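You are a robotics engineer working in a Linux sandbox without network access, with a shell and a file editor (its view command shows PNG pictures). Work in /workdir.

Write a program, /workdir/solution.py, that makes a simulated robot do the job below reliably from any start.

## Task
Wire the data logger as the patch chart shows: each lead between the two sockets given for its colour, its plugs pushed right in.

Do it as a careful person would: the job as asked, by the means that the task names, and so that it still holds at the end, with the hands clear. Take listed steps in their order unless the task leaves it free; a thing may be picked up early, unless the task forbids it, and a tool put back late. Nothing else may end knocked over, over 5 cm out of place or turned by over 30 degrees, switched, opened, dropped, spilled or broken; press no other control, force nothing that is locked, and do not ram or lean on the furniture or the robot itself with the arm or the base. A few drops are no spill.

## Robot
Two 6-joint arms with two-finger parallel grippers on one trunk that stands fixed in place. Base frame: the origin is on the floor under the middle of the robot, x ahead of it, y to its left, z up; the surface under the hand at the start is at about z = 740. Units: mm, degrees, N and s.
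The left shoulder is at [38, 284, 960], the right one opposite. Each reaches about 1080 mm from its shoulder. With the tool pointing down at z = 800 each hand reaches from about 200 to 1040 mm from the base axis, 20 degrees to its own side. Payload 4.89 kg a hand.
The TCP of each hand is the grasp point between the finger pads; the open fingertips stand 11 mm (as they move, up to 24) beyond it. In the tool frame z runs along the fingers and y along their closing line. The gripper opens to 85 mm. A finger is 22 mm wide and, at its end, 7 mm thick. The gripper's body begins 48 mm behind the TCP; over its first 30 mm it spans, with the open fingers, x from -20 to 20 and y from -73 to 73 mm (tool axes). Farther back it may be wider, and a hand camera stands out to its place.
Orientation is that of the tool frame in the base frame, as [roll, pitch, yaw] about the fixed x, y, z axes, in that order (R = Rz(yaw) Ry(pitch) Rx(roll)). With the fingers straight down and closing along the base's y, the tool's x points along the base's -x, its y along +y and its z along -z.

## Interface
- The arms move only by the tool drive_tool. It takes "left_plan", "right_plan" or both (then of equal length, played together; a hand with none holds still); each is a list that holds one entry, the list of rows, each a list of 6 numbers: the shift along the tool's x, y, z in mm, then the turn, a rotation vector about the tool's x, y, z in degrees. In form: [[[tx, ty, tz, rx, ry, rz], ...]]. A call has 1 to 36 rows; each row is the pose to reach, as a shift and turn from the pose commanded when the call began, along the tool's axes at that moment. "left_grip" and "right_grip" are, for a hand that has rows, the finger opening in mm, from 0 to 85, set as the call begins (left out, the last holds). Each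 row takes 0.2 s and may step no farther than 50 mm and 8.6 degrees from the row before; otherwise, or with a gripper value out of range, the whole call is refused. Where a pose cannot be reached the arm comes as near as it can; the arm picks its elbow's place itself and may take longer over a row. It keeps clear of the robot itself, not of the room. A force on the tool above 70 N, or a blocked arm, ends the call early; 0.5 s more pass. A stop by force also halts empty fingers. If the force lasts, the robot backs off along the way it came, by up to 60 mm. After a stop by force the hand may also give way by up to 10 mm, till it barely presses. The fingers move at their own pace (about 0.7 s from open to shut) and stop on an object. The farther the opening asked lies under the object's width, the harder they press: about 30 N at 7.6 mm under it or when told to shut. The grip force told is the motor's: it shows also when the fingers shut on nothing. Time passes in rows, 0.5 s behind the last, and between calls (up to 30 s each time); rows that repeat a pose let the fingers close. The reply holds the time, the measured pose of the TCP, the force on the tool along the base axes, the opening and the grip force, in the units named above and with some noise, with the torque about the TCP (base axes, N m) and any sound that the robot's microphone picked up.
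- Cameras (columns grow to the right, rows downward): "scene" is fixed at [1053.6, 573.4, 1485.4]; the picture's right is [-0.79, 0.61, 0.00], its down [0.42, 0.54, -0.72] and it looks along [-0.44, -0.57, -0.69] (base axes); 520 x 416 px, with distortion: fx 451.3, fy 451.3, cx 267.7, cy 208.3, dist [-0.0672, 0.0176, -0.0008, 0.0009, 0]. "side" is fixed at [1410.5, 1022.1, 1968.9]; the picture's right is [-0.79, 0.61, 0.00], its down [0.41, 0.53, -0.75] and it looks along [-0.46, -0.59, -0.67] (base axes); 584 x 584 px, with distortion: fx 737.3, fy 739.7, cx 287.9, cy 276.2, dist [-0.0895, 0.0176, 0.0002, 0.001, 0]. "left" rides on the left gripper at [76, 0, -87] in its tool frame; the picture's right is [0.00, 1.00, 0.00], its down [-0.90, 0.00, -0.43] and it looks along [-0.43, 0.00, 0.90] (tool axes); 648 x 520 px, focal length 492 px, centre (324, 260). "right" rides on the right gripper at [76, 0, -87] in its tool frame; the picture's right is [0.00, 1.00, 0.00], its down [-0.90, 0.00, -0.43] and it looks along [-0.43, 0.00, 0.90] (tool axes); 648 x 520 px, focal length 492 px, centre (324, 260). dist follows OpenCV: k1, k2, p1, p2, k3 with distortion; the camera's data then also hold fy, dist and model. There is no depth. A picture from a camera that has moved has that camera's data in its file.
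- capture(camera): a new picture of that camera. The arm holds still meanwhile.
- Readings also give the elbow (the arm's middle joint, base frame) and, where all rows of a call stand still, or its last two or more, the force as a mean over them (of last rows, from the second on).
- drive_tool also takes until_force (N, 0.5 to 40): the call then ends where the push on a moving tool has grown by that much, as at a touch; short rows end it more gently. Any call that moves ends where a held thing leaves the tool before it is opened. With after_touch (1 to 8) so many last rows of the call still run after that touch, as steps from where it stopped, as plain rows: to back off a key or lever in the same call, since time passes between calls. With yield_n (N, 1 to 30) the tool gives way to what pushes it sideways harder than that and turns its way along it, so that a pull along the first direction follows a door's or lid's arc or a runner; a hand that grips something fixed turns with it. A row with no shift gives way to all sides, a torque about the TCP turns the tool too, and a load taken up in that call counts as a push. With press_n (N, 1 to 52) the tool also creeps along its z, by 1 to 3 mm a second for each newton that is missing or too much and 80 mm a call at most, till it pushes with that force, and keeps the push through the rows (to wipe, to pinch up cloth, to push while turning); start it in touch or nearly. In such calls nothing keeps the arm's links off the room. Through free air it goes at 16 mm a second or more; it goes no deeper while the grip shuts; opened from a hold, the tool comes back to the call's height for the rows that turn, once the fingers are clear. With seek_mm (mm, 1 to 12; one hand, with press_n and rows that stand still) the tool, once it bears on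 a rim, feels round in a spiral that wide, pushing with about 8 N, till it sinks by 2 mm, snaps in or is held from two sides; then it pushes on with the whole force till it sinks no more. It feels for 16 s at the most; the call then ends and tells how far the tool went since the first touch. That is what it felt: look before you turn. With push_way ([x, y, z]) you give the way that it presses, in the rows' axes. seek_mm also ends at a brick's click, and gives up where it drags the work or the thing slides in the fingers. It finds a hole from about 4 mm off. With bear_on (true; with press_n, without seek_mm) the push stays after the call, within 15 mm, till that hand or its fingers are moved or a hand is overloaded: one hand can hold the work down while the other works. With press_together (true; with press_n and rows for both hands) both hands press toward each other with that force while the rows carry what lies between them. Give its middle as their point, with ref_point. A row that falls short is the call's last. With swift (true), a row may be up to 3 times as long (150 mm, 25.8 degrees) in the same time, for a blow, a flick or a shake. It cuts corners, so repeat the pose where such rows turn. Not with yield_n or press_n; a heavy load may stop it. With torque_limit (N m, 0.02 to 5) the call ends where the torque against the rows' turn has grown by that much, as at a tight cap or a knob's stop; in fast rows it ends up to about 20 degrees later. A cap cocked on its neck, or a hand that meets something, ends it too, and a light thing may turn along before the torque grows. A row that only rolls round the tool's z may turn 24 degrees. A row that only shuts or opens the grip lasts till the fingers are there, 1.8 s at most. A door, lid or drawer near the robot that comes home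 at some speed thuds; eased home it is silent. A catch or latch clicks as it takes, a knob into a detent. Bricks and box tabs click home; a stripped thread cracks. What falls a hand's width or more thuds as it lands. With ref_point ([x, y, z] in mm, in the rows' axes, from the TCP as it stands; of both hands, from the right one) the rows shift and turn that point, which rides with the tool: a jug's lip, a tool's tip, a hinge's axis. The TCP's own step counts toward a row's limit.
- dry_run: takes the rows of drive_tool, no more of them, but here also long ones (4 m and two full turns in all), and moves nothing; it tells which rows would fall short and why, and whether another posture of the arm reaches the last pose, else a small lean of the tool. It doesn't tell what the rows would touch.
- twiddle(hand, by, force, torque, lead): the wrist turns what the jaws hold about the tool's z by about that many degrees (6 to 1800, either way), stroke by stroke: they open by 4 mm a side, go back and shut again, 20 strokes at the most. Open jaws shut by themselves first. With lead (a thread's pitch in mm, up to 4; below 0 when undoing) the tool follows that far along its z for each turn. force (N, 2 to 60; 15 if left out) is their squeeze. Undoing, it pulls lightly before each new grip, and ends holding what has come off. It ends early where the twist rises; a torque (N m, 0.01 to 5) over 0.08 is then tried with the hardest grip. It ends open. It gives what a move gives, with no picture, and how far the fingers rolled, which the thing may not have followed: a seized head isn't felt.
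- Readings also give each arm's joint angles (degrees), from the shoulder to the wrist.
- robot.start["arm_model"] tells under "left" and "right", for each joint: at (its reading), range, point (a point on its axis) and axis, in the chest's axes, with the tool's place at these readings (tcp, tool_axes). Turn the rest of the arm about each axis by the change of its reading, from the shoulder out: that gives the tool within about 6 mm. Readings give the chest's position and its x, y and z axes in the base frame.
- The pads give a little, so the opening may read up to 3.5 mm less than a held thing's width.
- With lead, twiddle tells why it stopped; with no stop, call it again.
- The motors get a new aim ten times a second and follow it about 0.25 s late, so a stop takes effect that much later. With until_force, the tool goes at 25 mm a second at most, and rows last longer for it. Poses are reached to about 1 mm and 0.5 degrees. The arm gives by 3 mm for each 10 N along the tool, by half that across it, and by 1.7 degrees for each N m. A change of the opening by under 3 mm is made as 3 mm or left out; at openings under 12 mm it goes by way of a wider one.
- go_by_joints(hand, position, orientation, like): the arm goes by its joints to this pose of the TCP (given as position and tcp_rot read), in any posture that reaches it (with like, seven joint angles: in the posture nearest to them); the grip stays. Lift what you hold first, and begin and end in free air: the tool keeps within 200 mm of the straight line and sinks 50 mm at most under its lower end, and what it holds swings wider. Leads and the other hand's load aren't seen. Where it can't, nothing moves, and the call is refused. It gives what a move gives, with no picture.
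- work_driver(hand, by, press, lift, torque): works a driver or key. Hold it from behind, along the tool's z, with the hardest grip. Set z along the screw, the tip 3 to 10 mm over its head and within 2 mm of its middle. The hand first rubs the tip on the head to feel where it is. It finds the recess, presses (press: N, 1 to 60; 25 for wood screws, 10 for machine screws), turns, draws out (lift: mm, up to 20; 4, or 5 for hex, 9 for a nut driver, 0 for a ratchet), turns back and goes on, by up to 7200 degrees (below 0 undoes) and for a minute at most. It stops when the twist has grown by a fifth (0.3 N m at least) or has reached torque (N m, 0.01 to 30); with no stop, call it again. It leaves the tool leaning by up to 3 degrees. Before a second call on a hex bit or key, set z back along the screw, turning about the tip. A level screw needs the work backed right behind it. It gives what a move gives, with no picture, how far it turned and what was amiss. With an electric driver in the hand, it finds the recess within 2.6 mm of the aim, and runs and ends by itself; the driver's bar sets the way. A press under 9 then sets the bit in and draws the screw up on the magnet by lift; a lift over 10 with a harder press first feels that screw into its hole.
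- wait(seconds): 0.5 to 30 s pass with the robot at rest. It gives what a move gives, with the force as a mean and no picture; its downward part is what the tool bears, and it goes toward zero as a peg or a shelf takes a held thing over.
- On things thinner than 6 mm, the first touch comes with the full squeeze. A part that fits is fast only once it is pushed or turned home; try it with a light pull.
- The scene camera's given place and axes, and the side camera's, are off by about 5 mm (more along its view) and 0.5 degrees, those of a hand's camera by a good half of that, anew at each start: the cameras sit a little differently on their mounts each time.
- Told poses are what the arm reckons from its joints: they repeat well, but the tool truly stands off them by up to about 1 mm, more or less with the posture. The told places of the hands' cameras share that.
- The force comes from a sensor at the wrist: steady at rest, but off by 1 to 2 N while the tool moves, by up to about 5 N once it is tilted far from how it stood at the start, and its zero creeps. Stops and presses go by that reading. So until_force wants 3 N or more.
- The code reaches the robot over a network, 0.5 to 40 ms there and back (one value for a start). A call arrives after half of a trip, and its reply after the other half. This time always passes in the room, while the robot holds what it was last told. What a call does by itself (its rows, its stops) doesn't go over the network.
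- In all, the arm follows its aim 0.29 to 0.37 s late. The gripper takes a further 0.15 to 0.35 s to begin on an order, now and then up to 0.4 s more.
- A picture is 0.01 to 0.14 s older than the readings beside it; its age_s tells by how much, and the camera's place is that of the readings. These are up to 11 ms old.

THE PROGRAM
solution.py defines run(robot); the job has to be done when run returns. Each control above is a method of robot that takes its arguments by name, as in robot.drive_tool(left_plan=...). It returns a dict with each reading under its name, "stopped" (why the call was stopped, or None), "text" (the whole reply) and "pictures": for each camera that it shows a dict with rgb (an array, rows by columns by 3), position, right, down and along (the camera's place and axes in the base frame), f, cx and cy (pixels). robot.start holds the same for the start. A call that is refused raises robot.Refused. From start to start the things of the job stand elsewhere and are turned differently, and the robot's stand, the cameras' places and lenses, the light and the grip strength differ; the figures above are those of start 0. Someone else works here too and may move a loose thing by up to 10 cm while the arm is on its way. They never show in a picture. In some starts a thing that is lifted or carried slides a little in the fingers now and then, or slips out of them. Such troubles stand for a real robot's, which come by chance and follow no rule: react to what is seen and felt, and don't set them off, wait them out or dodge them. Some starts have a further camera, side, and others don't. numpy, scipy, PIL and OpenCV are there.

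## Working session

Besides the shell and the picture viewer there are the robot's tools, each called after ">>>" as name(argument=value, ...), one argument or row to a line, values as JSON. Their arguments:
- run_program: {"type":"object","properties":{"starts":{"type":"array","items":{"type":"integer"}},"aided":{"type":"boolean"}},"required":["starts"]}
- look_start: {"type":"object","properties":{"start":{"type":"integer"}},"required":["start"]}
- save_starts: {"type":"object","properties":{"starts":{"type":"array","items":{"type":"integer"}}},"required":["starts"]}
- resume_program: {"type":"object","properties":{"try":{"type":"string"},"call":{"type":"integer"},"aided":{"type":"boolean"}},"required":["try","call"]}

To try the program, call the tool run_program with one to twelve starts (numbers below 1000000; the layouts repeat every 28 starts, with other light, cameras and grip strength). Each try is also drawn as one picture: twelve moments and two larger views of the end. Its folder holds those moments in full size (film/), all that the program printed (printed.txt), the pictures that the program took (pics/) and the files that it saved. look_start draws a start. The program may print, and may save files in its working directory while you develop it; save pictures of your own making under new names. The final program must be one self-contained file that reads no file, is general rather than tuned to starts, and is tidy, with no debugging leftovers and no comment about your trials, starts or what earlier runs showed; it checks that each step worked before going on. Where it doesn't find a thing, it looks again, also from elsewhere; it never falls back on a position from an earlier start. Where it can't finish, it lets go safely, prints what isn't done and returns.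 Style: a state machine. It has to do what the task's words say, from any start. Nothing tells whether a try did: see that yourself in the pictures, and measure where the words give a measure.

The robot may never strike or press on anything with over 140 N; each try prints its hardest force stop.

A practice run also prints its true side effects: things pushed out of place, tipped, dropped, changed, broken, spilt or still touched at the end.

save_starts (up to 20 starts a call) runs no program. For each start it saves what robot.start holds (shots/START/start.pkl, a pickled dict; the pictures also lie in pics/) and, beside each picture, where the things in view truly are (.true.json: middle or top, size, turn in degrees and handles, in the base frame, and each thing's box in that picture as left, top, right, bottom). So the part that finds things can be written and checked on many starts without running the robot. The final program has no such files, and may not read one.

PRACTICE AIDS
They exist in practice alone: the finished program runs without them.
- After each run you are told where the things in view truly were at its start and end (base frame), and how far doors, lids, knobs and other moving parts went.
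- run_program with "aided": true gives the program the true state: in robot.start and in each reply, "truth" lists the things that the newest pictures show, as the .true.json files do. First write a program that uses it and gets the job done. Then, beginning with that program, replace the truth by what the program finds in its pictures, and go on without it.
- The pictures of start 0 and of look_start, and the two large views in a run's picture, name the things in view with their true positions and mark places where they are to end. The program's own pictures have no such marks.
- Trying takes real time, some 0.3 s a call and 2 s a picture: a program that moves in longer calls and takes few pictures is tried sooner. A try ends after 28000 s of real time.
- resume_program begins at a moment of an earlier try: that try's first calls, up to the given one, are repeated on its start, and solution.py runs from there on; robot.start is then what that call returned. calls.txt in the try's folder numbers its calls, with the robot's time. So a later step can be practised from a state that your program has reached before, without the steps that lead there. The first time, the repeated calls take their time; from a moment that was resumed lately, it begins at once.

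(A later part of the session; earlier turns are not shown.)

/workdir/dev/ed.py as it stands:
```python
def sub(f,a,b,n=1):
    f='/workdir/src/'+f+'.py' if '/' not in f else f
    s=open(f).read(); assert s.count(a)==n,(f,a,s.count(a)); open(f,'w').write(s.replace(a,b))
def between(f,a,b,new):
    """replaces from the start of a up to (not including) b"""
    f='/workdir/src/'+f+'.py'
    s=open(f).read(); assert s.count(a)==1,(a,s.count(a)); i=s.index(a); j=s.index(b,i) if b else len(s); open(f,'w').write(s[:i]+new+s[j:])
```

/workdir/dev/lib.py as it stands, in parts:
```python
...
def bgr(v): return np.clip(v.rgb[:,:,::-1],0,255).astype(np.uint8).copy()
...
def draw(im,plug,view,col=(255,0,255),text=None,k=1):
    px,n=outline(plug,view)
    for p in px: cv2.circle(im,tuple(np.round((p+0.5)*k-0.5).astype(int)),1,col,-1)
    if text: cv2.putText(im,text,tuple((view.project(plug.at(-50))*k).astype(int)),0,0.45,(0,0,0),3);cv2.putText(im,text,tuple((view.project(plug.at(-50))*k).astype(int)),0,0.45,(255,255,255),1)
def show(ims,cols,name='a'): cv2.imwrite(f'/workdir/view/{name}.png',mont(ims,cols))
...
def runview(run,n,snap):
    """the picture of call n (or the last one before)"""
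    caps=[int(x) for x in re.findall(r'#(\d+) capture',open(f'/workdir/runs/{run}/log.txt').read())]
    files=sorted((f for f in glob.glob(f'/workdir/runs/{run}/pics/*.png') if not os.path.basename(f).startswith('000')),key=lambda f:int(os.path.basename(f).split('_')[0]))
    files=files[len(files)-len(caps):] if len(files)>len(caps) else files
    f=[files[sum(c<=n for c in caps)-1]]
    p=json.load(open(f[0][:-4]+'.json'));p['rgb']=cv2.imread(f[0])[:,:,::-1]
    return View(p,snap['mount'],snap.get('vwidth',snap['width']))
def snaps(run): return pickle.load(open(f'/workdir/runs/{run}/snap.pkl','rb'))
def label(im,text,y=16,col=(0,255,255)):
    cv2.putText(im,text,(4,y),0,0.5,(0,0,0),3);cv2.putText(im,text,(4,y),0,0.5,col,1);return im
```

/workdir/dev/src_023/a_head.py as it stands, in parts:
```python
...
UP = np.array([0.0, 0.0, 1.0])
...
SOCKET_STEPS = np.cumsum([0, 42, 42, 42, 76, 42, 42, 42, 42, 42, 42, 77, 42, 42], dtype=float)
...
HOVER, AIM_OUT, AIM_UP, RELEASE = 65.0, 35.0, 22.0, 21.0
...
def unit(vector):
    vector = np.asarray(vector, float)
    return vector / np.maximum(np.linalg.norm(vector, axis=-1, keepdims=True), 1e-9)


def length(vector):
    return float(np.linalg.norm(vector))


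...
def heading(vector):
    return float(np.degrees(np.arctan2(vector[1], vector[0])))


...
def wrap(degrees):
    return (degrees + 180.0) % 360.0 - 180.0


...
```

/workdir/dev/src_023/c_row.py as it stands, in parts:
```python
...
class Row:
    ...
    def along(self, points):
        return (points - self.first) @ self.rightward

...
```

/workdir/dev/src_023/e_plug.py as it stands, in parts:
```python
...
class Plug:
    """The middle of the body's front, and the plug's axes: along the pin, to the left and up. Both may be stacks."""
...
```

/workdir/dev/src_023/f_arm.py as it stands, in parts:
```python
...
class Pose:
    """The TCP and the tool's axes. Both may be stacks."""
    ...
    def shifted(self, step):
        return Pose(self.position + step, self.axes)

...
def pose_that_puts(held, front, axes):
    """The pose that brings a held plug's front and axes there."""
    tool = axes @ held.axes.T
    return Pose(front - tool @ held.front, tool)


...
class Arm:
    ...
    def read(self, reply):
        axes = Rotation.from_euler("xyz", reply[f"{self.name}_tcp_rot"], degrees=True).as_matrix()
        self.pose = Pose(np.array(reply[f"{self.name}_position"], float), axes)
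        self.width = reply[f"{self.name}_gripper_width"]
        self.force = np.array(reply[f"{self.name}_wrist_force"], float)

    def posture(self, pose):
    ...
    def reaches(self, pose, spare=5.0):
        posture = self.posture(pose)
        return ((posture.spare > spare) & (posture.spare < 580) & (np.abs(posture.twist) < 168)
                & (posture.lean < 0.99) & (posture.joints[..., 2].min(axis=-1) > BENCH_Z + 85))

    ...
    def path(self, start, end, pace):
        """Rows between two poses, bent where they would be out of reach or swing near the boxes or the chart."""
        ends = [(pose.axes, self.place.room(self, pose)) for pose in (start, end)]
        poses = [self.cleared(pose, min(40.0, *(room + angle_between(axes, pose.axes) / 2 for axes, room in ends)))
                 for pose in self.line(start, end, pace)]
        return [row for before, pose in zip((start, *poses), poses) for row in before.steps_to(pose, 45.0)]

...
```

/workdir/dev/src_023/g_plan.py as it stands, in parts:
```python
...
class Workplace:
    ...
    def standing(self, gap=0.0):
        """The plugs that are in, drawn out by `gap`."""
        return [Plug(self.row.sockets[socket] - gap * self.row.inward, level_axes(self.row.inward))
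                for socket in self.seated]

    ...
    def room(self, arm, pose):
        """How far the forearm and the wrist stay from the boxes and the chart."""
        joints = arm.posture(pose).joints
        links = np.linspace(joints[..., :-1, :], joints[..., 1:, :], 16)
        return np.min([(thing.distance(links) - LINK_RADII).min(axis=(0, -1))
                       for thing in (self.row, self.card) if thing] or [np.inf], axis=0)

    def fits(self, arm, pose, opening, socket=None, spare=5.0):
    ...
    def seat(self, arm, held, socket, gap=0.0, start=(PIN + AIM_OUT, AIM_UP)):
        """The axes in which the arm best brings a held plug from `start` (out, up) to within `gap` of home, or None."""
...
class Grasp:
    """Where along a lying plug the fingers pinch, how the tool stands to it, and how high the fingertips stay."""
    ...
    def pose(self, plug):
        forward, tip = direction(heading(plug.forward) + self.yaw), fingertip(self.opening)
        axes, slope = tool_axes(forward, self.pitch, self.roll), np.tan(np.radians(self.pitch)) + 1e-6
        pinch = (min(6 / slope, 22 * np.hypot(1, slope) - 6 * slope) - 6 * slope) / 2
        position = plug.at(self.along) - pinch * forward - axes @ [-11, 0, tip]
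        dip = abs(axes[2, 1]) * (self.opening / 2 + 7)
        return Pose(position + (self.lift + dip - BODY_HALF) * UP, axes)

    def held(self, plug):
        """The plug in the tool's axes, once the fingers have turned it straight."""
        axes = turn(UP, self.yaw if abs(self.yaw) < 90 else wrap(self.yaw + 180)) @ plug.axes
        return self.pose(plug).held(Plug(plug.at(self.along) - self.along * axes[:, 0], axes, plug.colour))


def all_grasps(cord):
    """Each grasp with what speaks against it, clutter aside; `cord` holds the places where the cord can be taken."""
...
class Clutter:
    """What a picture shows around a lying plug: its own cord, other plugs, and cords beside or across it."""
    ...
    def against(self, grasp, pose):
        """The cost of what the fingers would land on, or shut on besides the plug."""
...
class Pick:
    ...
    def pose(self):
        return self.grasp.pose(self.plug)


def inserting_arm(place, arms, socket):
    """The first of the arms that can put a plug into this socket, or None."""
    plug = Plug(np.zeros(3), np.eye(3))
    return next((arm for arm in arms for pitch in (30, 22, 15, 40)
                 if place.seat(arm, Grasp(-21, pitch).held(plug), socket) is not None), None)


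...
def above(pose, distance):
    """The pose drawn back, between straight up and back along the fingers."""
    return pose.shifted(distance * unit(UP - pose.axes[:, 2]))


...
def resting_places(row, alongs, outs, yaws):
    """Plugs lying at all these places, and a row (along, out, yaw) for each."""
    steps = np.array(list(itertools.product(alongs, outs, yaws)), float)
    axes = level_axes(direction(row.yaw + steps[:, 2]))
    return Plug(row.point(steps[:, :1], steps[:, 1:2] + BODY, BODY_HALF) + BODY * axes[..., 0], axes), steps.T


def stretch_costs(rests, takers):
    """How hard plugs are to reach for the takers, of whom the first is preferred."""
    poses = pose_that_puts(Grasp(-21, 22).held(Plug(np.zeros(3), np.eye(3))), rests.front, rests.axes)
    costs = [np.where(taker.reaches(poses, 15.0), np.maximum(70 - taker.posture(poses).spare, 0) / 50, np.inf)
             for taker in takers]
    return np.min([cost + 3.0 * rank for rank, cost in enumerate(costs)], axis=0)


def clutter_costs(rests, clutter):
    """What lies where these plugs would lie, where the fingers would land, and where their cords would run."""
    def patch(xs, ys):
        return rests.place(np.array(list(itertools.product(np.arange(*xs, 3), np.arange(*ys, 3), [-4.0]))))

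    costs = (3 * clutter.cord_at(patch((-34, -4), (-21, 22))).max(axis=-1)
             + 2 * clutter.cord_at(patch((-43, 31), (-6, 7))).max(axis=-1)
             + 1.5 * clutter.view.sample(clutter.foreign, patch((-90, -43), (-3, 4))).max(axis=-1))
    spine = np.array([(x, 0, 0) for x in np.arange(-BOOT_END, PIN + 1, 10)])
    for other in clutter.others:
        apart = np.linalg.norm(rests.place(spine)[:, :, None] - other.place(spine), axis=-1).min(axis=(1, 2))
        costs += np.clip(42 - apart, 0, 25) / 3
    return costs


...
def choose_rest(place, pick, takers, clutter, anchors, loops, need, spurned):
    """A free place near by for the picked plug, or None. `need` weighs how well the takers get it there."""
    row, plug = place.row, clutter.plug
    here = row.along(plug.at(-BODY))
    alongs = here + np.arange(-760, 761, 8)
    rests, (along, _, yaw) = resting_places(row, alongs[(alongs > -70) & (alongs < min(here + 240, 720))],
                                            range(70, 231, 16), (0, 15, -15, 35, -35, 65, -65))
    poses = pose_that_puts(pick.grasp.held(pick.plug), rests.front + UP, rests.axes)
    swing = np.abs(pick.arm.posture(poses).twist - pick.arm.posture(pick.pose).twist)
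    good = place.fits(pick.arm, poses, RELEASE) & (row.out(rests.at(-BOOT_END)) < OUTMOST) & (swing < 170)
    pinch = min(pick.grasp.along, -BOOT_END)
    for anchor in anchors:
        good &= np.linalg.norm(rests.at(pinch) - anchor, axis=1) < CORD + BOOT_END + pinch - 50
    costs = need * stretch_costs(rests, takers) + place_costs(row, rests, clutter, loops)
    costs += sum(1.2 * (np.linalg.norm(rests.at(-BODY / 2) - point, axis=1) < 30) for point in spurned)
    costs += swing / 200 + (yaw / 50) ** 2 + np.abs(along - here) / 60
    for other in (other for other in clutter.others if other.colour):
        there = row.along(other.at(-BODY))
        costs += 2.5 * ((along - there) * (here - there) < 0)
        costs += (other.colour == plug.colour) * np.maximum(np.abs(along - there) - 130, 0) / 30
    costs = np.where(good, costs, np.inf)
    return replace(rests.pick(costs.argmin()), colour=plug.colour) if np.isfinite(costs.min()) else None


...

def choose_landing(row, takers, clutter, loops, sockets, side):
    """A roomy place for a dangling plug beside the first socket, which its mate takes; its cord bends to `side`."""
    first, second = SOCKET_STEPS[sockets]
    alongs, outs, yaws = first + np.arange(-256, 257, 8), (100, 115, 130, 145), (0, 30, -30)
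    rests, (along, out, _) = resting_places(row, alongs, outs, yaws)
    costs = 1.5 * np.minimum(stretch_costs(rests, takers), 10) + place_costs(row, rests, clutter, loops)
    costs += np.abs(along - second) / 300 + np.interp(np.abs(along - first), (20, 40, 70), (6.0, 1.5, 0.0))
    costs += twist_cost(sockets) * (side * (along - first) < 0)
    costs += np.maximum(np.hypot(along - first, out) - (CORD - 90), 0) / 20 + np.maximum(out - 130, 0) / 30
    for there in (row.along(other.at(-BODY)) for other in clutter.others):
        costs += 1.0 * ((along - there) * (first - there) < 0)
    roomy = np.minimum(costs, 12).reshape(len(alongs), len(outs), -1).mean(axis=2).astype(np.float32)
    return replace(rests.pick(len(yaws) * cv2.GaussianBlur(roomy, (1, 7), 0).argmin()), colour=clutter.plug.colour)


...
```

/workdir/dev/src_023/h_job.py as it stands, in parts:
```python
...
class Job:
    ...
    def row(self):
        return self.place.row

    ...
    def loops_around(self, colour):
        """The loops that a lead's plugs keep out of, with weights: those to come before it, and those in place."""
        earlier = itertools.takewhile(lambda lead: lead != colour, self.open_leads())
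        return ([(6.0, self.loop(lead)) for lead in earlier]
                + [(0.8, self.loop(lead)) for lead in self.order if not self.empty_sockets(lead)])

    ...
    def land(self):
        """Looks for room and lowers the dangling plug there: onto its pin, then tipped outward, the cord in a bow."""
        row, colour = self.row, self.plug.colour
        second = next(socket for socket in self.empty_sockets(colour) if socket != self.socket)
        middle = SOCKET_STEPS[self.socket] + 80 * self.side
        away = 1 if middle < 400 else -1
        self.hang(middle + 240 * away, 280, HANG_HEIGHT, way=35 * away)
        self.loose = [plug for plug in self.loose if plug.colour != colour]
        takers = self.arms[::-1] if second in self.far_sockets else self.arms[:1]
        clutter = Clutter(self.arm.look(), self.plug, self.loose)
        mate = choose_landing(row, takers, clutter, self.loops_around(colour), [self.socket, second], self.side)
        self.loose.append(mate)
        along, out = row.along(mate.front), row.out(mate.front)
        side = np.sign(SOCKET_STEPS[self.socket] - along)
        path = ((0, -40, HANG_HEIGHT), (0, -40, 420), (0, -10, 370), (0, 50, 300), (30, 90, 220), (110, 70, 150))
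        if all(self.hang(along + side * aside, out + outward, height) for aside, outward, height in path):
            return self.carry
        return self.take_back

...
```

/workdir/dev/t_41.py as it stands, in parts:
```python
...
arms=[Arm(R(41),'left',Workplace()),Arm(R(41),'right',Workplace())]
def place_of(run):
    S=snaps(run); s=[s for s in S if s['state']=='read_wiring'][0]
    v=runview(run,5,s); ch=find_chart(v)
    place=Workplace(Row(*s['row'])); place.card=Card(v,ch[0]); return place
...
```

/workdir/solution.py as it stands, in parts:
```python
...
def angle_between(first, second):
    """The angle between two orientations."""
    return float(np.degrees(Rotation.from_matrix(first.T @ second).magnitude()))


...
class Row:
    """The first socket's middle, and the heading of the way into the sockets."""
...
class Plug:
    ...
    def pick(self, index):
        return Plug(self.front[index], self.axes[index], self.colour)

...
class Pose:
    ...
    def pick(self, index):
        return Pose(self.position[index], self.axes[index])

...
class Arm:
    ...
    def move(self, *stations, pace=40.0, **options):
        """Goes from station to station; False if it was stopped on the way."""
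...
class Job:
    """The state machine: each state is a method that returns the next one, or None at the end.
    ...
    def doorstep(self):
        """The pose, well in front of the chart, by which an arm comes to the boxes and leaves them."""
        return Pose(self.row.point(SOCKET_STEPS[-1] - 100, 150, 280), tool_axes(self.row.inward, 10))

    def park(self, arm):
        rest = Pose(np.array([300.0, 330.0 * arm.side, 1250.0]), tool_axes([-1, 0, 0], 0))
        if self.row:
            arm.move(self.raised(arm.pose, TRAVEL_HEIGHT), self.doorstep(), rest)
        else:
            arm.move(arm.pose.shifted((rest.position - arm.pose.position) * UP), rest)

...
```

```bash
cd /workdir && cat > dev/t_map.py <<'E'
exec(open('/workdir/dev/t_41.py').read().split("if __name__")[0])
for run in ['023_start104','020_start41']:
    place=place_of(run); row=place.row; a=arms[1]; a.place=place
    print(run,row.first,row.yaw, 'right shoulder', a.shoulder)
    for yaw in (0,15,35,65):
        print('yaw',yaw)
        for out in (70,86,102,134,166,198,230):
            rests,(al,_,_)=resting_places(row,np.arange(60,400,16),[out],[yaw])
            poses=pose_that_puts(Grasp(-21,22).held(Plug(np.zeros(3),np.eye(3))),rests.front,rests.axes)
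            r=a.reaches(poses,15.0); f=place.fits(a,poses,RELEASE,spare=15.0); f2=f&place.fits(a,above(poses,HOVER) if False else poses.shifted(HOVER*unit(UP-poses.axes[...,2])),RELEASE,spare=3.0)
            print('  ',out,''.join('#' if x2 else '+' if x else 'r' if y else '.' for x2,x,y in zip(f2,f,r)), place.room(a,poses).round()[::3])
E
python dev/t_map.py
```

```text
023_start104 [1028.23 -187.79  772.29] -89.98824286683744 right shoulder [  60.  -420.   959.8]
yaw 0
   70 .......############### [ 73.  80. 103. 128. 136. 137. 137. 138.]
   86 .......############### [ 80.  87. 104. 134. 139. 140. 140. 141.]
   102 ........############## [ 87.  94. 103. 139. 143. 144. 145. 145.]
   134 .........############# [100. 108. 117. 147. 155. 155. 156. 157.]
   166 ..........+########### [112. 121. 130. 148. 170. 170. 171. 172.]
   198 ............########## [125. 132. 134. 135. 187. 188. 189. 190.]
   230 ..............######## [131. 132. 134. 135. 166. 209. 210. 210.]
yaw 15
   70 .....################# [ 73.  80. 115. 125. 126. 127. 127. 128.]
   86 ......################ [ 81.  88. 120. 128. 129. 130. 130. 131.]
   102 ......################ [ 88.  95. 123. 132. 133. 134. 135. 136.]
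   134 .......############### [101. 109. 124. 144. 145. 145. 146. 147.]
   166 .........############# [114. 123. 130. 159. 160. 161. 161. 162.]
   198 ..........############ [127. 128. 130. 167. 178. 179. 180. 181.]
   230 ............########## [127. 128. 130. 131. 199. 200. 201. 202.]
yaw 35
   70 ...################### [ 69.  98. 109. 110. 111. 112. 113. 114.]
   86 ....################## [ 76. 101. 112. 112. 113. 114. 115. 116.]
   102 ....################## [ 84. 103. 115. 116. 116. 117. 118. 119.]
   134 .....################# [ 98. 107. 126. 126. 127. 128. 128. 129.]
   166 .......############### [112. 120. 141. 141. 142. 142. 143. 144.]
   198 ........############## [121. 122. 123. 159. 160. 160. 161. 162.]
   230 .........############# [121. 122. 124. 180. 180. 181. 182. 183.]
yaw 65
   70 .##################### [72. 91. 91. 92. 92. 93. 94. 94.]
   86 .##################### [75. 91. 92. 92. 93. 93. 94. 95.]
   102 .##################### [74. 92. 93. 93. 94. 94. 95. 96.]
   134 ..#################### [ 85.  98.  98.  99.  99. 100. 100. 101.]
   166 ....################## [100. 109. 109. 110. 110. 110. 111. 112.]
   198 .....################# [113. 113. 125. 125. 125. 126. 126. 127.]
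   230 ......################ [113. 113. 144. 144. 144. 144. 145. 146.]
020_start41 [1028.06 -188.15  773.01] -89.98068421357138 right shoulder [  60.  -420.   959.8]
yaw 0
   70 .......############### [ 13.  19.  42.  63.  84. 100. 110. 117.]
   86 .......############### [ 19.  26.  42.  68.  88. 105. 117. 125.]
   102 ........############## [ 25.  32.  39.  72.  91. 110. 123. 133.]
   134 .........############# [ 37.  44.  51.  79.  98. 117. 134. 146.]
   166 ..........+########### [ 48.  55.  63.  79. 106. 123. 143. 158.]
   198 ............########## [ 58.  66.  74.  83. 112. 131. 149. 168.]
   230 ..............######## [ 69.  76.  85.  94. 111. 138. 155. 174.]
yaw 15
   70 .....################# [ 14.  20.  53.  71.  90. 102. 110. 116.]
   86 ......################ [ 20.  26.  57.  74.  94. 108. 118. 125.]
   102 ......################ [ 26.  33.  60.  79.  98. 114. 125. 133.]
   134 .......############### [ 38.  45.  59.  87. 105. 124. 137. 147.]
   166 .........############# [ 49.  56.  64.  94. 113. 132. 148. 162.]
   198 ..........############ [ 60.  67.  76.  96. 120. 138. 157. 173.]
   230 ............########## [ 70.  78.  87.  96. 126. 145. 163. 181.]
yaw 35
   70 ...################### [ 10.  39.  57.  76.  90.  99. 101. 101.]
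   86 ....################## [ 17.  41.  62.  81.  96. 106. 113. 116.]
   102 ....################## [ 23.  42.  67.  85. 101. 113. 118. 119.]
   134 .....################# [ 35.  42.  75.  92. 111. 126. 128. 129.]
   166 ......################ [ 47.  54.  81. 101. 119. 136. 143. 144.]
   198 ........############## [ 58.  66.  74. 109. 126. 145. 161. 162.]
   230 .........############# [ 69.  77.  86. 114. 134. 151. 169. 183.]
yaw 65
   70 .##################### [17. 38. 56. 66. 66. 66. 66. 66.]
   86 .##################### [19. 43. 61. 75. 81. 81. 80. 80.]
   102 .##################### [17. 48. 65. 81. 92. 94. 95. 95.]
   134 ..#################### [ 23.  56.  74.  91.  99. 100. 100. 101.]
   166 ....################## [ 36.  62.  83. 100. 110. 110. 111. 112.]
   198 .....################# [ 48.  56.  91. 108. 125. 126. 126. 127.]
   230 ......################ [ 59.  68.  97. 117. 134. 144. 145. 146.]
```

```bash
cd /workdir && cat > dev/t_pick.py <<'E'
exec(open('/workdir/dev/t_41.py').read().split("if __name__")[0])
run=sys.argv[1]
place=place_of(run); row=place.row
for a in arms: a.place=place
S=snaps(run); ims=[]
for n in map(int,sys.argv[2].split(',')):
    s=next(s for s in S if s['state']=='study' and s['n']>n)
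    place.seated=set(s['seated'])
    v=runview(run,s['n'],s); plug=Plug(*s['plug'])
    others=[Plug(*p) for p in s['loose'] if length(p[0]-plug.front)>1]
    cl=Clutter(v,plug,others+place.standing()+place.standing(20.0))
    ins=inserting_arm(place,arms,s['socket'])
    print(n,s['n'],f"({row.along(plug.front):.0f},{row.out(plug.front):.0f},{wrap(heading(plug.forward)-row.yaw):.0f})",'inserter',ins.name,'crossings',cl.crossings)
    res=[]
    for g,c in all_grasps({}):
        if not g.exact: continue
        p=g.pose(plug); po=ins.posture(p)
        res.append((c+cl.against(g,p),c,g,bool(ins.reaches(p,3.0)),round(float(po.spare)),round(float(ins.side*po.twist)),bool(place.fits(ins,p,g.opening,spare=3.0)),bool(place.fits(ins,above(p,HOVER),g.opening,spare=3.0)),place.seat(ins,Grasp(g.along,g.pitch,lift=g.lift).held(plug),s['socket']) is not None))
    res.sort(key=lambda r:r[0])
    for r in res[:3]+[r for r in res if r[3] and r[5]<75 and r[6] and r[7] and r[8]][:2]: print('   ',f'{r[0]:.1f} {r[1]:.1f}',*r[2:])
    im=bgr(v); draw(im,plug,v); ims.append(label(im,str(n)))
show(ims,2)
E
python dev/t_pick.py 023_start104 126,145,183,259
```

```text
126 128 (195,75,36) inserter right crossings []
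    1.5 0.0 Grasp(along=-21, pitch=30, yaw=0, roll=0, lift=1.3) True 118 105 True True True
    1.6 0.9 Grasp(along=-21, pitch=30, yaw=30, roll=0, lift=1.3) True 174 140 True True True
    1.7 0.2 Grasp(along=-21, pitch=22, yaw=0, roll=0, lift=1.3) True 116 107 True True True
    3.6 2.1 Grasp(along=-21, pitch=30, yaw=-30, roll=0, lift=5.0) True 52 71 True True True
    3.9 2.4 Grasp(along=-21, pitch=40, yaw=-30, roll=0, lift=5.0) True 34 66 True True True
145 147 (121,73,39) inserter right crossings []
    0.6 0.0 Grasp(along=-21, pitch=30, yaw=0, roll=0, lift=1.3) True 63 112 True True True
    0.8 0.5 Grasp(along=-21, pitch=40, yaw=-15, roll=0, lift=1.3) True 27 92 True True True
    0.8 0.2 Grasp(along=-21, pitch=22, yaw=0, roll=0, lift=1.3) True 57 113 True True True
183 185 (118,71,33) inserter right crossings []
    0.1 0.0 Grasp(along=-21, pitch=30, yaw=0, roll=0, lift=1.3) True 46 105 True True True
    0.4 0.2 Grasp(along=-21, pitch=30, yaw=15, roll=0, lift=1.3) True 76 122 True True True
    0.4 0.2 Grasp(along=-21, pitch=30, yaw=-15, roll=0, lift=1.3) True 13 87 True True True
259 261 (208,71,15) inserter right crossings []
    2.1 0.9 Grasp(along=-21, pitch=30, yaw=30, roll=0, lift=1.3) True 143 116 True True True
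    3.4 2.1 Grasp(along=-21, pitch=30, yaw=30, roll=0, lift=5.0) True 143 116 True True True
    3.5 1.9 Grasp(along=-25, pitch=15, yaw=0, roll=0, lift=5.0) True 91 86 True True True
    13.7 0.2 Grasp(along=-21, pitch=30, yaw=-15, roll=0, lift=1.3) True 45 65 True True True
    13.9 0.5 Grasp(along=-21, pitch=40, yaw=-15, roll=0, lift=1.3) True 23 60 True True True
```

View /workdir/view/a.png

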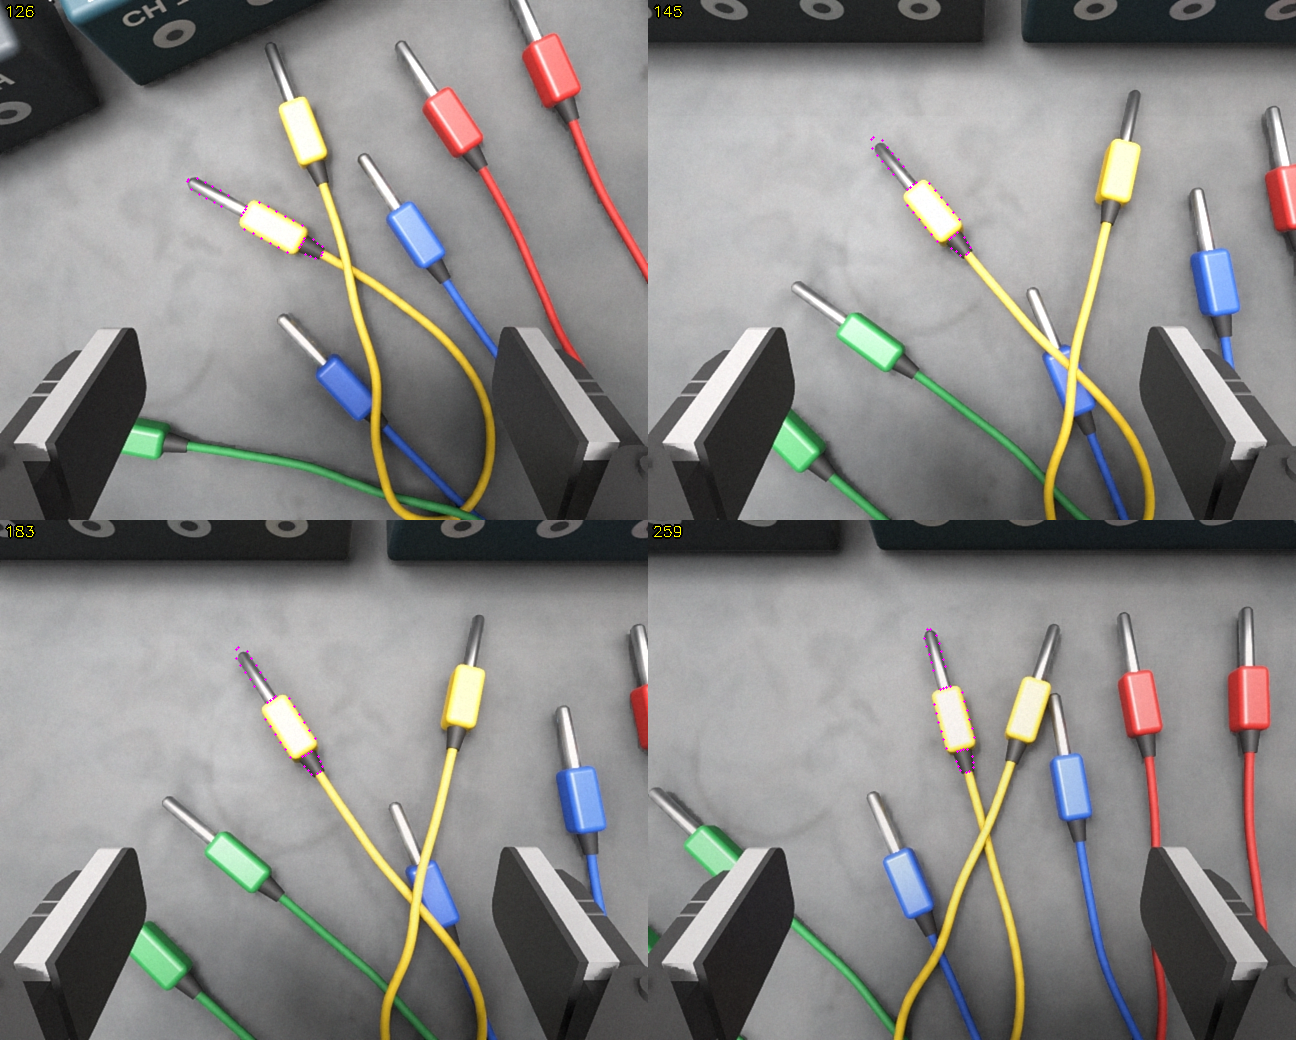

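```bash
cd /workdir && ls dev; grep -n "twist" dev/solution_*.py | grep -n "75\|side" | cut -c1-220
```

```text
att.py
base.py
build.sh
cal006.pkl
cam.py
ed.py
endortho.py
ex1.py
ex2.py
ex3.py
ex4.py
ex5.py
ex6.py
fake.py
fixcal.py
flip.pkl
gaps.py
hook.py
kin.py
lib.py
miss.py
mont.py
o2.py
ortho.py
pic.py
plugs006.pkl
sheet.py
solution_010.py
solution_013.py
solution_018.py
solution_019.py
solution_020.py
solution_022.py
solution_023.py
src_016
src_017
src_018
src_020
src_023
sum.py
survey.py
t.py
t_125.py
t_41.py
t_41b.py
t_41c.py
t_41d.py
t_41e.py
t_card.py
t_chart.py
t_dims.py
t_far.py
t_find.py
t_fk.py
t_flip.py
t_flip2.py
t_hang.py
t_hue.py
t_ins.py
t_map.py
t_margin.py
t_order.py
t_pick.py
t_plan.py
t_plug.py
t_plug2.py
t_plug3.py
t_reach.py
t_right.py
t_row.py
t_row2.py
t_touch.py
tr.py
tr.sh
v.py
v2.py
v3.py
3:dev/solution_010.py:777:        return Posture(joints, UPPER_ARM + FOREARM - span[..., 0], twist, np.abs((along * aside).sum(-1)))
6:dev/solution_010.py:1076:        for index in np.flatnonzero(arm.reaches(stack, 3.0) & (arm.side * posture.twist < 75)):
11:dev/solution_013.py:795:        return Posture(joints, UPPER_ARM + FOREARM - span[..., 0], twist, np.abs((along * aside).sum(-1)))
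14:dev/solution_013.py:1096:        for index in np.flatnonzero(arm.reaches(stack, 3.0) & (arm.side * posture.twist < 75)):
19:dev/solution_018.py:798:        return Posture(joints, UPPER_ARM + FOREARM - span[..., 0], twist, np.abs((along * aside).sum(-1)))
22:dev/solution_018.py:1133:        for index in np.flatnonzero(arm.reaches(stack, 3.0) & (arm.side * posture.twist < 75)):
28:dev/solution_019.py:812:        return Posture(joints, UPPER_ARM + FOREARM - span[..., 0], twist, np.abs((along * aside).sum(-1)))
31:dev/solution_019.py:1147:        for index in np.flatnonzero(arm.reaches(stack, 3.0) & (arm.side * posture.twist < 75)):
35:dev/solution_019.py:1271:    costs += twist_cost(sockets) * (side * (along - first) < 0)
39:dev/solution_020.py:811:        return Posture(joints, UPPER_ARM + FOREARM - span[..., 0], twist, np.abs((along * aside).sum(-1)))
42:dev/solution_020.py:1148:        for index in np.flatnonzero(arm.reaches(stack, 3.0) & (arm.side * posture.twist < 75)):
46:dev/solution_020.py:1275:    costs += twist_cost(sockets) * (side * (along - first) < 0)
50:dev/solution_022.py:814:        return Posture(joints, UPPER_ARM + FOREARM - span[..., 0], twist, np.abs((along * aside).sum(-1)))
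53:dev/solution_022.py:1166:        for index in np.flatnonzero(arm.reaches(stack, 3.0) & (arm.side * posture.twist < 75)):
57:dev/solution_022.py:1294:    costs += twist_cost(sockets) * (side * (along - first) < 0)
61:dev/solution_023.py:818:        return Posture(joints, UPPER_ARM + FOREARM - span[..., 0], twist, np.abs((along * aside).sum(-1)))
64:dev/solution_023.py:1182:        for index in np.flatnonzero(arm.reaches(stack, 3.0) & (arm.side * posture.twist < 75)):
68:dev/solution_023.py:1310:    costs += twist_cost(sockets) * (side * (along - first) < 0)
```

```bash
cd /workdir && cat > dev/t_tw.py <<'E'
exec(open('/workdir/dev/t_41.py').read().split("if __name__")[0])
from collections import defaultdict
D=defaultdict(list)
for run in sorted(glob.glob('/workdir/runs/02[023]_*')):
    try: S=snaps(os.path.basename(run))
    except Exception: continue
    for s in S:
        a=arms[s['arm']=='right']
        D[s['arm'],s['state']].append(float(a.side*a.posture(Pose(*s['pose'])).twist))
for k in sorted(D):
    if k[0]=='right' or max(D[k])>30: print(k,len(D[k]),np.percentile(D[k],[0,50,90,100]).round())
E
python dev/t_tw.py; grep -c SHORT runs/023_*/log.txt; grep -h -B1 SHORT runs/023_*/log.txt | cut -c1-220 | head -20; cat dev/t_right.py | head -30
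```

```text
('left', 'shift') 224 [-161. -122.  -91.   75.]
('left', 'study') 810 [-156. -103.  -88.  155.]
('right', 'aim') 30 [65. 74. 76. 77.]
('right', 'approach') 31 [-164.   25.   71.   73.]
('right', 'carry') 30 [65. 74. 76. 77.]
('right', 'check') 30 [68. 76. 78. 78.]
('right', 'choose') 26 [47. 76. 78. 78.]
('right', 'enter') 30 [70. 77. 79. 80.]
('right', 'grip') 31 [-164.   24.   72.   73.]
('right', 'let_go') 1 [47. 47. 47. 47.]
('right', 'lift') 30 [-163.   24.   72.   73.]
('right', 'push') 31 [72. 79. 80. 81.]
('right', 'put_down') 1 [55. 55. 55. 55.]
('right', 'reseat') 1 [76. 76. 76. 76.]
('right', 'take_back') 1 [-7. -7. -7. -7.]
('right', 'withdraw') 1 [78. 78. 78. 78.]
runs/023_start104/log.txt:4
runs/023_start132/log.txt:7
runs/023_start153/log.txt:1
runs/023_start59/log.txt:1
runs/023_start64/log.txt:0
runs/023_start65/log.txt:1
runs/023_start66/log.txt:0
runs/023_start68/log.txt:2
runs/023_start88/log.txt:1
runs/023_start91/log.txt:4
   #111 t218.9 l rows15 {'until_force': 14.0} [840.0, -128.3, 801.1] f [1.2, -0.1, -0.7] w 6.5 34.4
      SHORT by 9.5 mm 0.1 deg
--
   #235 t453.6 l rows5 {'until_force': 14.0} [791.6, -37.2, 780.3] f [0.3, -4.6, 9.0] w 14.1 35.7
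      SHORT by 6.4 mm 0.8 deg
--
   #252 t487.0 l rows9 {'until_force': 14.0} [820.7, -144.2, 800.8] f [1.0, 0.2, -0.3] w 6.5 34.5
      SHORT by 9.8 mm 0.1 deg
--
   #626 t1355.0 l rows18  [510.6, -39.1, 1018.9] f [0.5, -0.4, -1.1] w 84.7 0.0
      SHORT by 3.2 mm 0.6 deg
--
   #338 t735.9 l rows10 {'until_force': 10} [939.7, 13.0, 831.5] f [-1.4, 0.9, 0.5] w 36.7 0.1
      SHORT by 3.4 mm 0.5 deg
--
   #433 t947.3 l rows9 {'until_force': 14.0} [902.0, -24.7, 801.8] f [-0.7, 0.4, 0.3] w 6.5 31.3
      SHORT by 8.5 mm 0.2 deg
--
   #703 t1633.3 l rows26  [303.8, 331.8, 1252.2] f [-0.1, 0.6, -0.1] w 85.2 0.0
      SHORT by 4.7 mm 0.7 deg
from lib import *
class R: start={"chest position":[0,0,960],"left_tcp_rot":[0,0,0],"right_tcp_rot":[0,0,0],"left_position":[0,0,0],"right_position":[0,0,0],"left_wrist_force":[0,0,0],"right_wrist_force":[0,0,0],"left_gripper_width":0,"right_gripper_width":0}
run='010_start4'; S=snaps(run)
sn=[s for s in S if s['state']=='read_wiring'][0]
row=Row(*sn['row'])
caps=[int(x) for x in re.findall(r'#(\d+) capture',open(f'/workdir/runs/{run}/log.txt').read())]
v=runview(run,caps[1],sn); ch=find_chart(v); card=Card(v,ch[0])
place=Workplace(row)
arm=Arm(R,sys.argv[1])
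for socket in (0,1):
  print('socket',socket)
  for pitch in (15,20,25,30,40):
    held=Grasp(-21,pitch).held(Plug(np.zeros(3),np.eye(3)))
    for roll in (0,10,20,25,30,35,40,45,50,55):
        axes=level_axes(row.inward)@turn([1,0,0],roll);o=[]
        for out,h in ((0,0),(33,0),(65,22)):
            p=pose_that_puts(held,row.sockets[socket]-out*row.inward+h*UP,axes);po=arm.posture(p)
            links=np.linspace(po.joints[:-1],po.joints[1:],30); d=card.distance(links).min(axis=0)
            o.append((po.spare,po.joints[2,2],d[0],d[1],place.fits(arm,p,21 if out==0 else 14,socket,spare=-1000)))
        if o[0][0]>-5: print(pitch,roll,'spare',[round(float(x[0])) for x in o],'wrist z',round(o[0][1]),'card',round(o[0][2]),round(o[0][3]),[bool(x[4]) for x in o])
```

```bash
cd /workdir && cat > dev/ex7.py <<'E'


def run(robot):
    job = Job(robot)
    job.place.row = row = Row(np.array([1028.2, -187.8, 772.3]), -90.0)
    job.park(job.arms[0])
    arm = job.arms[1]; job.arm = arm
    arm.move(job.doorstep())
    for along, out in ((140, 90), (260, 150), (450, 120)):
        for pitch in (30, 15):
            res = []
            for yaw in (0, 20, 35, 50, 65, 80):
                rests, _ = resting_places(row, [along], [out], [yaw])
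                pose = Grasp(-21, pitch).pose(rests.pick(0)).shifted(70 * UP)
                if not arm.reaches(pose): res.append(f"{yaw}: -"); continue
                t = robot.wait(seconds=0.5)["time"]
                ok = arm.move(pose, grip=21)
                r = robot.wait(seconds=0.5)
                res.append(f"{yaw}: tw{-arm.posture(pose).twist:.0f} j6 {r['right_joint angles'][-1]:.0f} e{length(arm.pose.position - pose.position):.0f}/{angle_between(arm.pose.axes, pose.axes):.0f}{'' if ok else arm.stopped}")
            print(along, out, pitch, *res, sep=" | ")
E
cat src/*.py dev/ex7.py > solution.py
```

```text
(no output)
```

>>> run_program(
  starts=[20],
)

```text
start 20: the program ran to its end; ended at 141 s after 104 calls; force stops 0; side effects: none; picture: runs/024_start20/film.png
truly, at the start (base frame, mm): green lead middle [935.0, 105.0, 741.0]; green plug middle [966.0, -12.0, 747.0], turned -178.0 degrees; green plug middle [914.0, -14.0, 747.0], turned -177.0 degrees; yellow lead middle [927.0, -14.0, 743.0]; yellow plug middle [952.0, -132.0, 747.0], turned 180.0 degrees; yellow plug middle [900.0, -132.0, 747.0], turned 180.0 degrees; blue lead middle [779.0, 40.0, 743.0]; blue plug middle [819.0, -72.0, 747.0], turned -170.0 degrees; blue plug middle [768.0, -82.0, 747.0], turned -175.0 degrees; red lead middle [702.0, -2.0, 743.0]; red plug middle [731.0, -120.0, 747.0], turned -172.0 degrees; red plug middle [678.0, -122.0, 747.0], turned 179.0 degrees; purple lead middle [598.0, 24.0, 743.0]; purple plug middle [619.0, -95.0, 747.0], turned 178.0 degrees; purple plug middle [567.0, -93.0, 747.0], turned 178.0 degrees; orange lead middle [462.0, -6.0, 743.0]
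truly, at the end (base frame, mm): green lead middle [935.0, 105.0, 741.0]; green plug middle [966.0, -12.0, 747.0], turned -178.0 degrees; green plug middle [914.0, -14.0, 747.0], turned -177.0 degrees; yellow lead middle [927.0, -14.0, 743.0]; yellow plug middle [952.0, -132.0, 747.0], turned 180.0 degrees; yellow plug middle [900.0, -132.0, 747.0], turned 180.0 degrees; blue lead middle [779.0, 40.0, 743.0]; blue plug middle [819.0, -72.0, 747.0], turned -170.0 degrees; blue plug middle [768.0, -82.0, 747.0], turned -175.0 degrees; red lead middle [702.0, -2.0, 743.0]; red plug middle [731.0, -120.0, 747.0], turned -172.0 degrees; red plug middle [678.0, -122.0, 747.0], turned 179.0 degrees; purple lead middle [598.0, 24.0, 743.0]; purple plug middle [619.0, -95.0, 747.0], turned 178.0 degrees; purple plug middle [567.0, -93.0, 747.0], turned 178.0 degrees; orange lead middle [462.0, -6.0, 743.0]
140 | 90 | 30 | 0: - | 20: tw88 j6 -88 e3/0 | 35: tw105 j6 -105 e0/0 | 50: tw122 j6 -122 e0/0 | 65: tw139 j6 -139 e0/0 | 80: tw155 j6 -155 e1/0
140 | 90 | 15 | 0: - | 20: tw92 j6 -92 e1/0 | 35: tw107 j6 -108 e0/0 | 50: tw123 j6 -123 e1/0 | 65: tw139 j6 -139 e1/0 | 80: tw155 j6 -154 e0/0
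260 | 150 | 30 | 0: tw58 j6 -59 e1/0 | 20: tw80 j6 -80 e1/0 | 35: tw97 j6 -97 e1/0 | 50: tw114 j6 -114 e1/0 | 65: tw132 j6 -132 e1/0 | 80: tw148 j6 -148 e0/0
260 | 150 | 15 | 0: tw65 j6 -65 e1/0 | 20: tw85 j6 -85 e1/0 | 35: tw100 j6 -100 e1/0 | 50: tw116 j6 -116 e0/0 | 65: tw132 j6 -132 e1/0 | 80: tw148 j6 -148 e0/0
450 | 120 | 30 | 0: tw53 j6 -53 e0/0 | 20: tw73 j6 -73 e1/0 | 35: tw90 j6 -90 e0/0 | 50: tw108 j6 -108 e1/0 | 65: tw125 j6 -126 e1/1 | 80: tw143 j6 -143 e1/0
450 | 120 | 15 | 0: tw60 j6 -60 e1/0 | 20: tw80 j6 -80 e1/0 | 35: tw95 j6 -95 e0/0 | 50: tw111 j6 -111 e0/0 | 65: tw127 j6 -127 e1/0 | 80: tw143 j6 -144 e1/0
```

```bash
cd /workdir && grep -B7 -A4 "SHORT by 9" runs/023_start104/log.txt | cut -c1-230; grep -n "#111\|^111" runs/023_start104/calls.txt | cut -c1-600
```

```text
   #108 t209.4 l rows4 {'left_grip': 0.0} [865.2, 4.1, 766.8] f [0.2, -0.1, 0.5] w 6.5 34.7
   held [-16.2   0.7  17.4] [56.7  0.3  8.2]  rowshift None
[lift] t=209.4
   #109 t210.5 l rows2 {'until_force': 14.0} [865.2, 4.1, 768.9] f [0.3, 0.3, -0.8] w 6.5 34.4
   #110 t212.6 l rows5 {'until_force': 14.0} [864.7, 3.3, 798.5] f [0.7, -0.1, -1.1] w 6.5 34.1
[shift] t=212.6
   #111 t218.9 l rows15 {'until_force': 14.0} [840.0, -128.3, 801.1] f [1.2, -0.1, -0.7] w 6.5 34.4
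      SHORT by 9.5 mm 0.1 deg
   #112 t221.0 l rows4 {'until_force': 14.0} [841.3, -123.1, 773.0] f [0.7, -0.1, -0.3] w 6.5 34.3
[put_down] t=221.0
   #113 t222.3 l rows3 {'until_force': 6} [841.3, -123.0, 767.7] f [1.1, -0.4, 1.5] w 6.5 35.0
   #114 t224.4 l rows4 {'left_grip': 14.0} [841.3, -123.4, 766.9] f [0.3, -0.3, -0.5] w 14.1 0.0
--
   #249 t480.0 l rows4 {'left_grip': 0.0} [805.7, -77.0, 766.9] f [0.7, -0.5, 0.2] w 6.5 33.8
   held [-23.2  -0.3  16.5] [56.7  0.1  8. ]  rowshift None
[lift] t=480.0
   #250 t481.1 l rows2 {'until_force': 14.0} [806.0, -76.7, 768.4] f [0.3, -0.1, -0.7] w 6.5 34.3
   #251 t483.2 l rows5 {'until_force': 14.0} [806.2, -76.9, 798.5] f [0.9, 0.2, -0.9] w 6.5 34.2
[shift] t=483.2
   #252 t487.0 l rows9 {'until_force': 14.0} [820.7, -144.2, 800.8] f [1.0, 0.2, -0.3] w 6.5 34.5
      SHORT by 9.8 mm 0.1 deg
   #253 t489.1 l rows4 {'until_force': 14.0} [826.4, -136.2, 772.9] f [0.4, -0.6, 0.1] w 6.5 34.4
[put_down] t=489.1
   #254 t490.4 l rows3 {'until_force': 6} [826.4, -136.2, 767.8] f [0.5, -0.1, -0.3] w 6.5 34.8
   #255 t492.3 l rows4 {'left_grip': 14.0} [826.4, -136.2, 767.8] f [0.5, -0.2, 0.0] w 14.1 0.0
111:111 218.9 s drive_tool
```

```bash
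cd /workdir && python - <<'E'
exec(open('dev/ed.py').read())
sub('g_plan',"(arm.side * posture.twist < 75)","(posture.twist < 75)")
between('g_plan',"def stretch_costs(","def clutter_costs(",'''def stretch_costs(place, rests, takers):
    """How hard plugs are to reach for the takers, of whom the first is preferred."""
    poses = pose_that_puts(Grasp(-21, 22).held(Plug(np.zeros(3), np.eye(3))), rests.front, rests.axes)
    costs = [np.where(taker.reaches(poses, 15.0) & (place.room(taker, poses) > 20),
                      np.maximum(70 - taker.posture(poses).spare, 0) / 50, np.inf) for taker in takers]
    return np.min([cost + 3.0 * rank for rank, cost in enumerate(costs)], axis=0)


''')
sub('g_plan',"need * stretch_costs(rests, takers)","need * stretch_costs(place, rests, takers)")
sub('g_plan',"np.minimum(stretch_costs(rests, takers), 10)","np.minimum(stretch_costs(place, rests, takers), 10)")
sub('g_plan',"def choose_landing(row, takers,","def choose_landing(place, takers,")
sub('g_plan','''    first, second = SOCKET_STEPS[sockets]
''','''    row, (first, second) = place.row, SOCKET_STEPS[sockets]
''')
sub('h_job',"choose_landing(row, takers, clutter, self.loops_around(colour), [self.socket, second], self.side)","choose_landing(self.place, takers, clutter, self.loops_around(colour), [self.socket, second], self.side)")
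E
sh dev/build.sh; awk 'length>120' src/*.py; python dev/fake.py 2 30 | tail -3; cat dev/build.sh; for f in src/*.py; do head -c 30 $f | od -c | head -1; done
```

```text
2134 solution.py
cd /workdir; if [ "$1" = final ]; then cat src/*.py > solution.py; else cat src/*.py dev/hook.py > solution.py; fi; python -c "import ast;ast.parse(open('/workdir/solution.py').read())"; wc -l solution.py
0000000   "   "   "   W   i   r   e   s       t   h   e       d   a   t
0000000   #       -   -   -   -   -   -   -   -   -   -   -   -   -   -
0000000  \n  \n   #       -   -   -   -   -   -   -   -   -   -   -   -
0000000  \n  \n   #       -   -   -   -   -   -   -   -   -   -   -   -
0000000  \n  \n   #       -   -   -   -   -   -   -   -   -   -   -   -
0000000  \n  \n   #       -   -   -   -   -   -   -   -   -   -   -   -
0000000  \n  \n   #       -   -   -   -   -   -   -   -   -   -   -   -
0000000  \n  \n   #       -   -   -   -   -   -   -   -   -   -   -   -find read surv ybgrpoG sear sear sear
```

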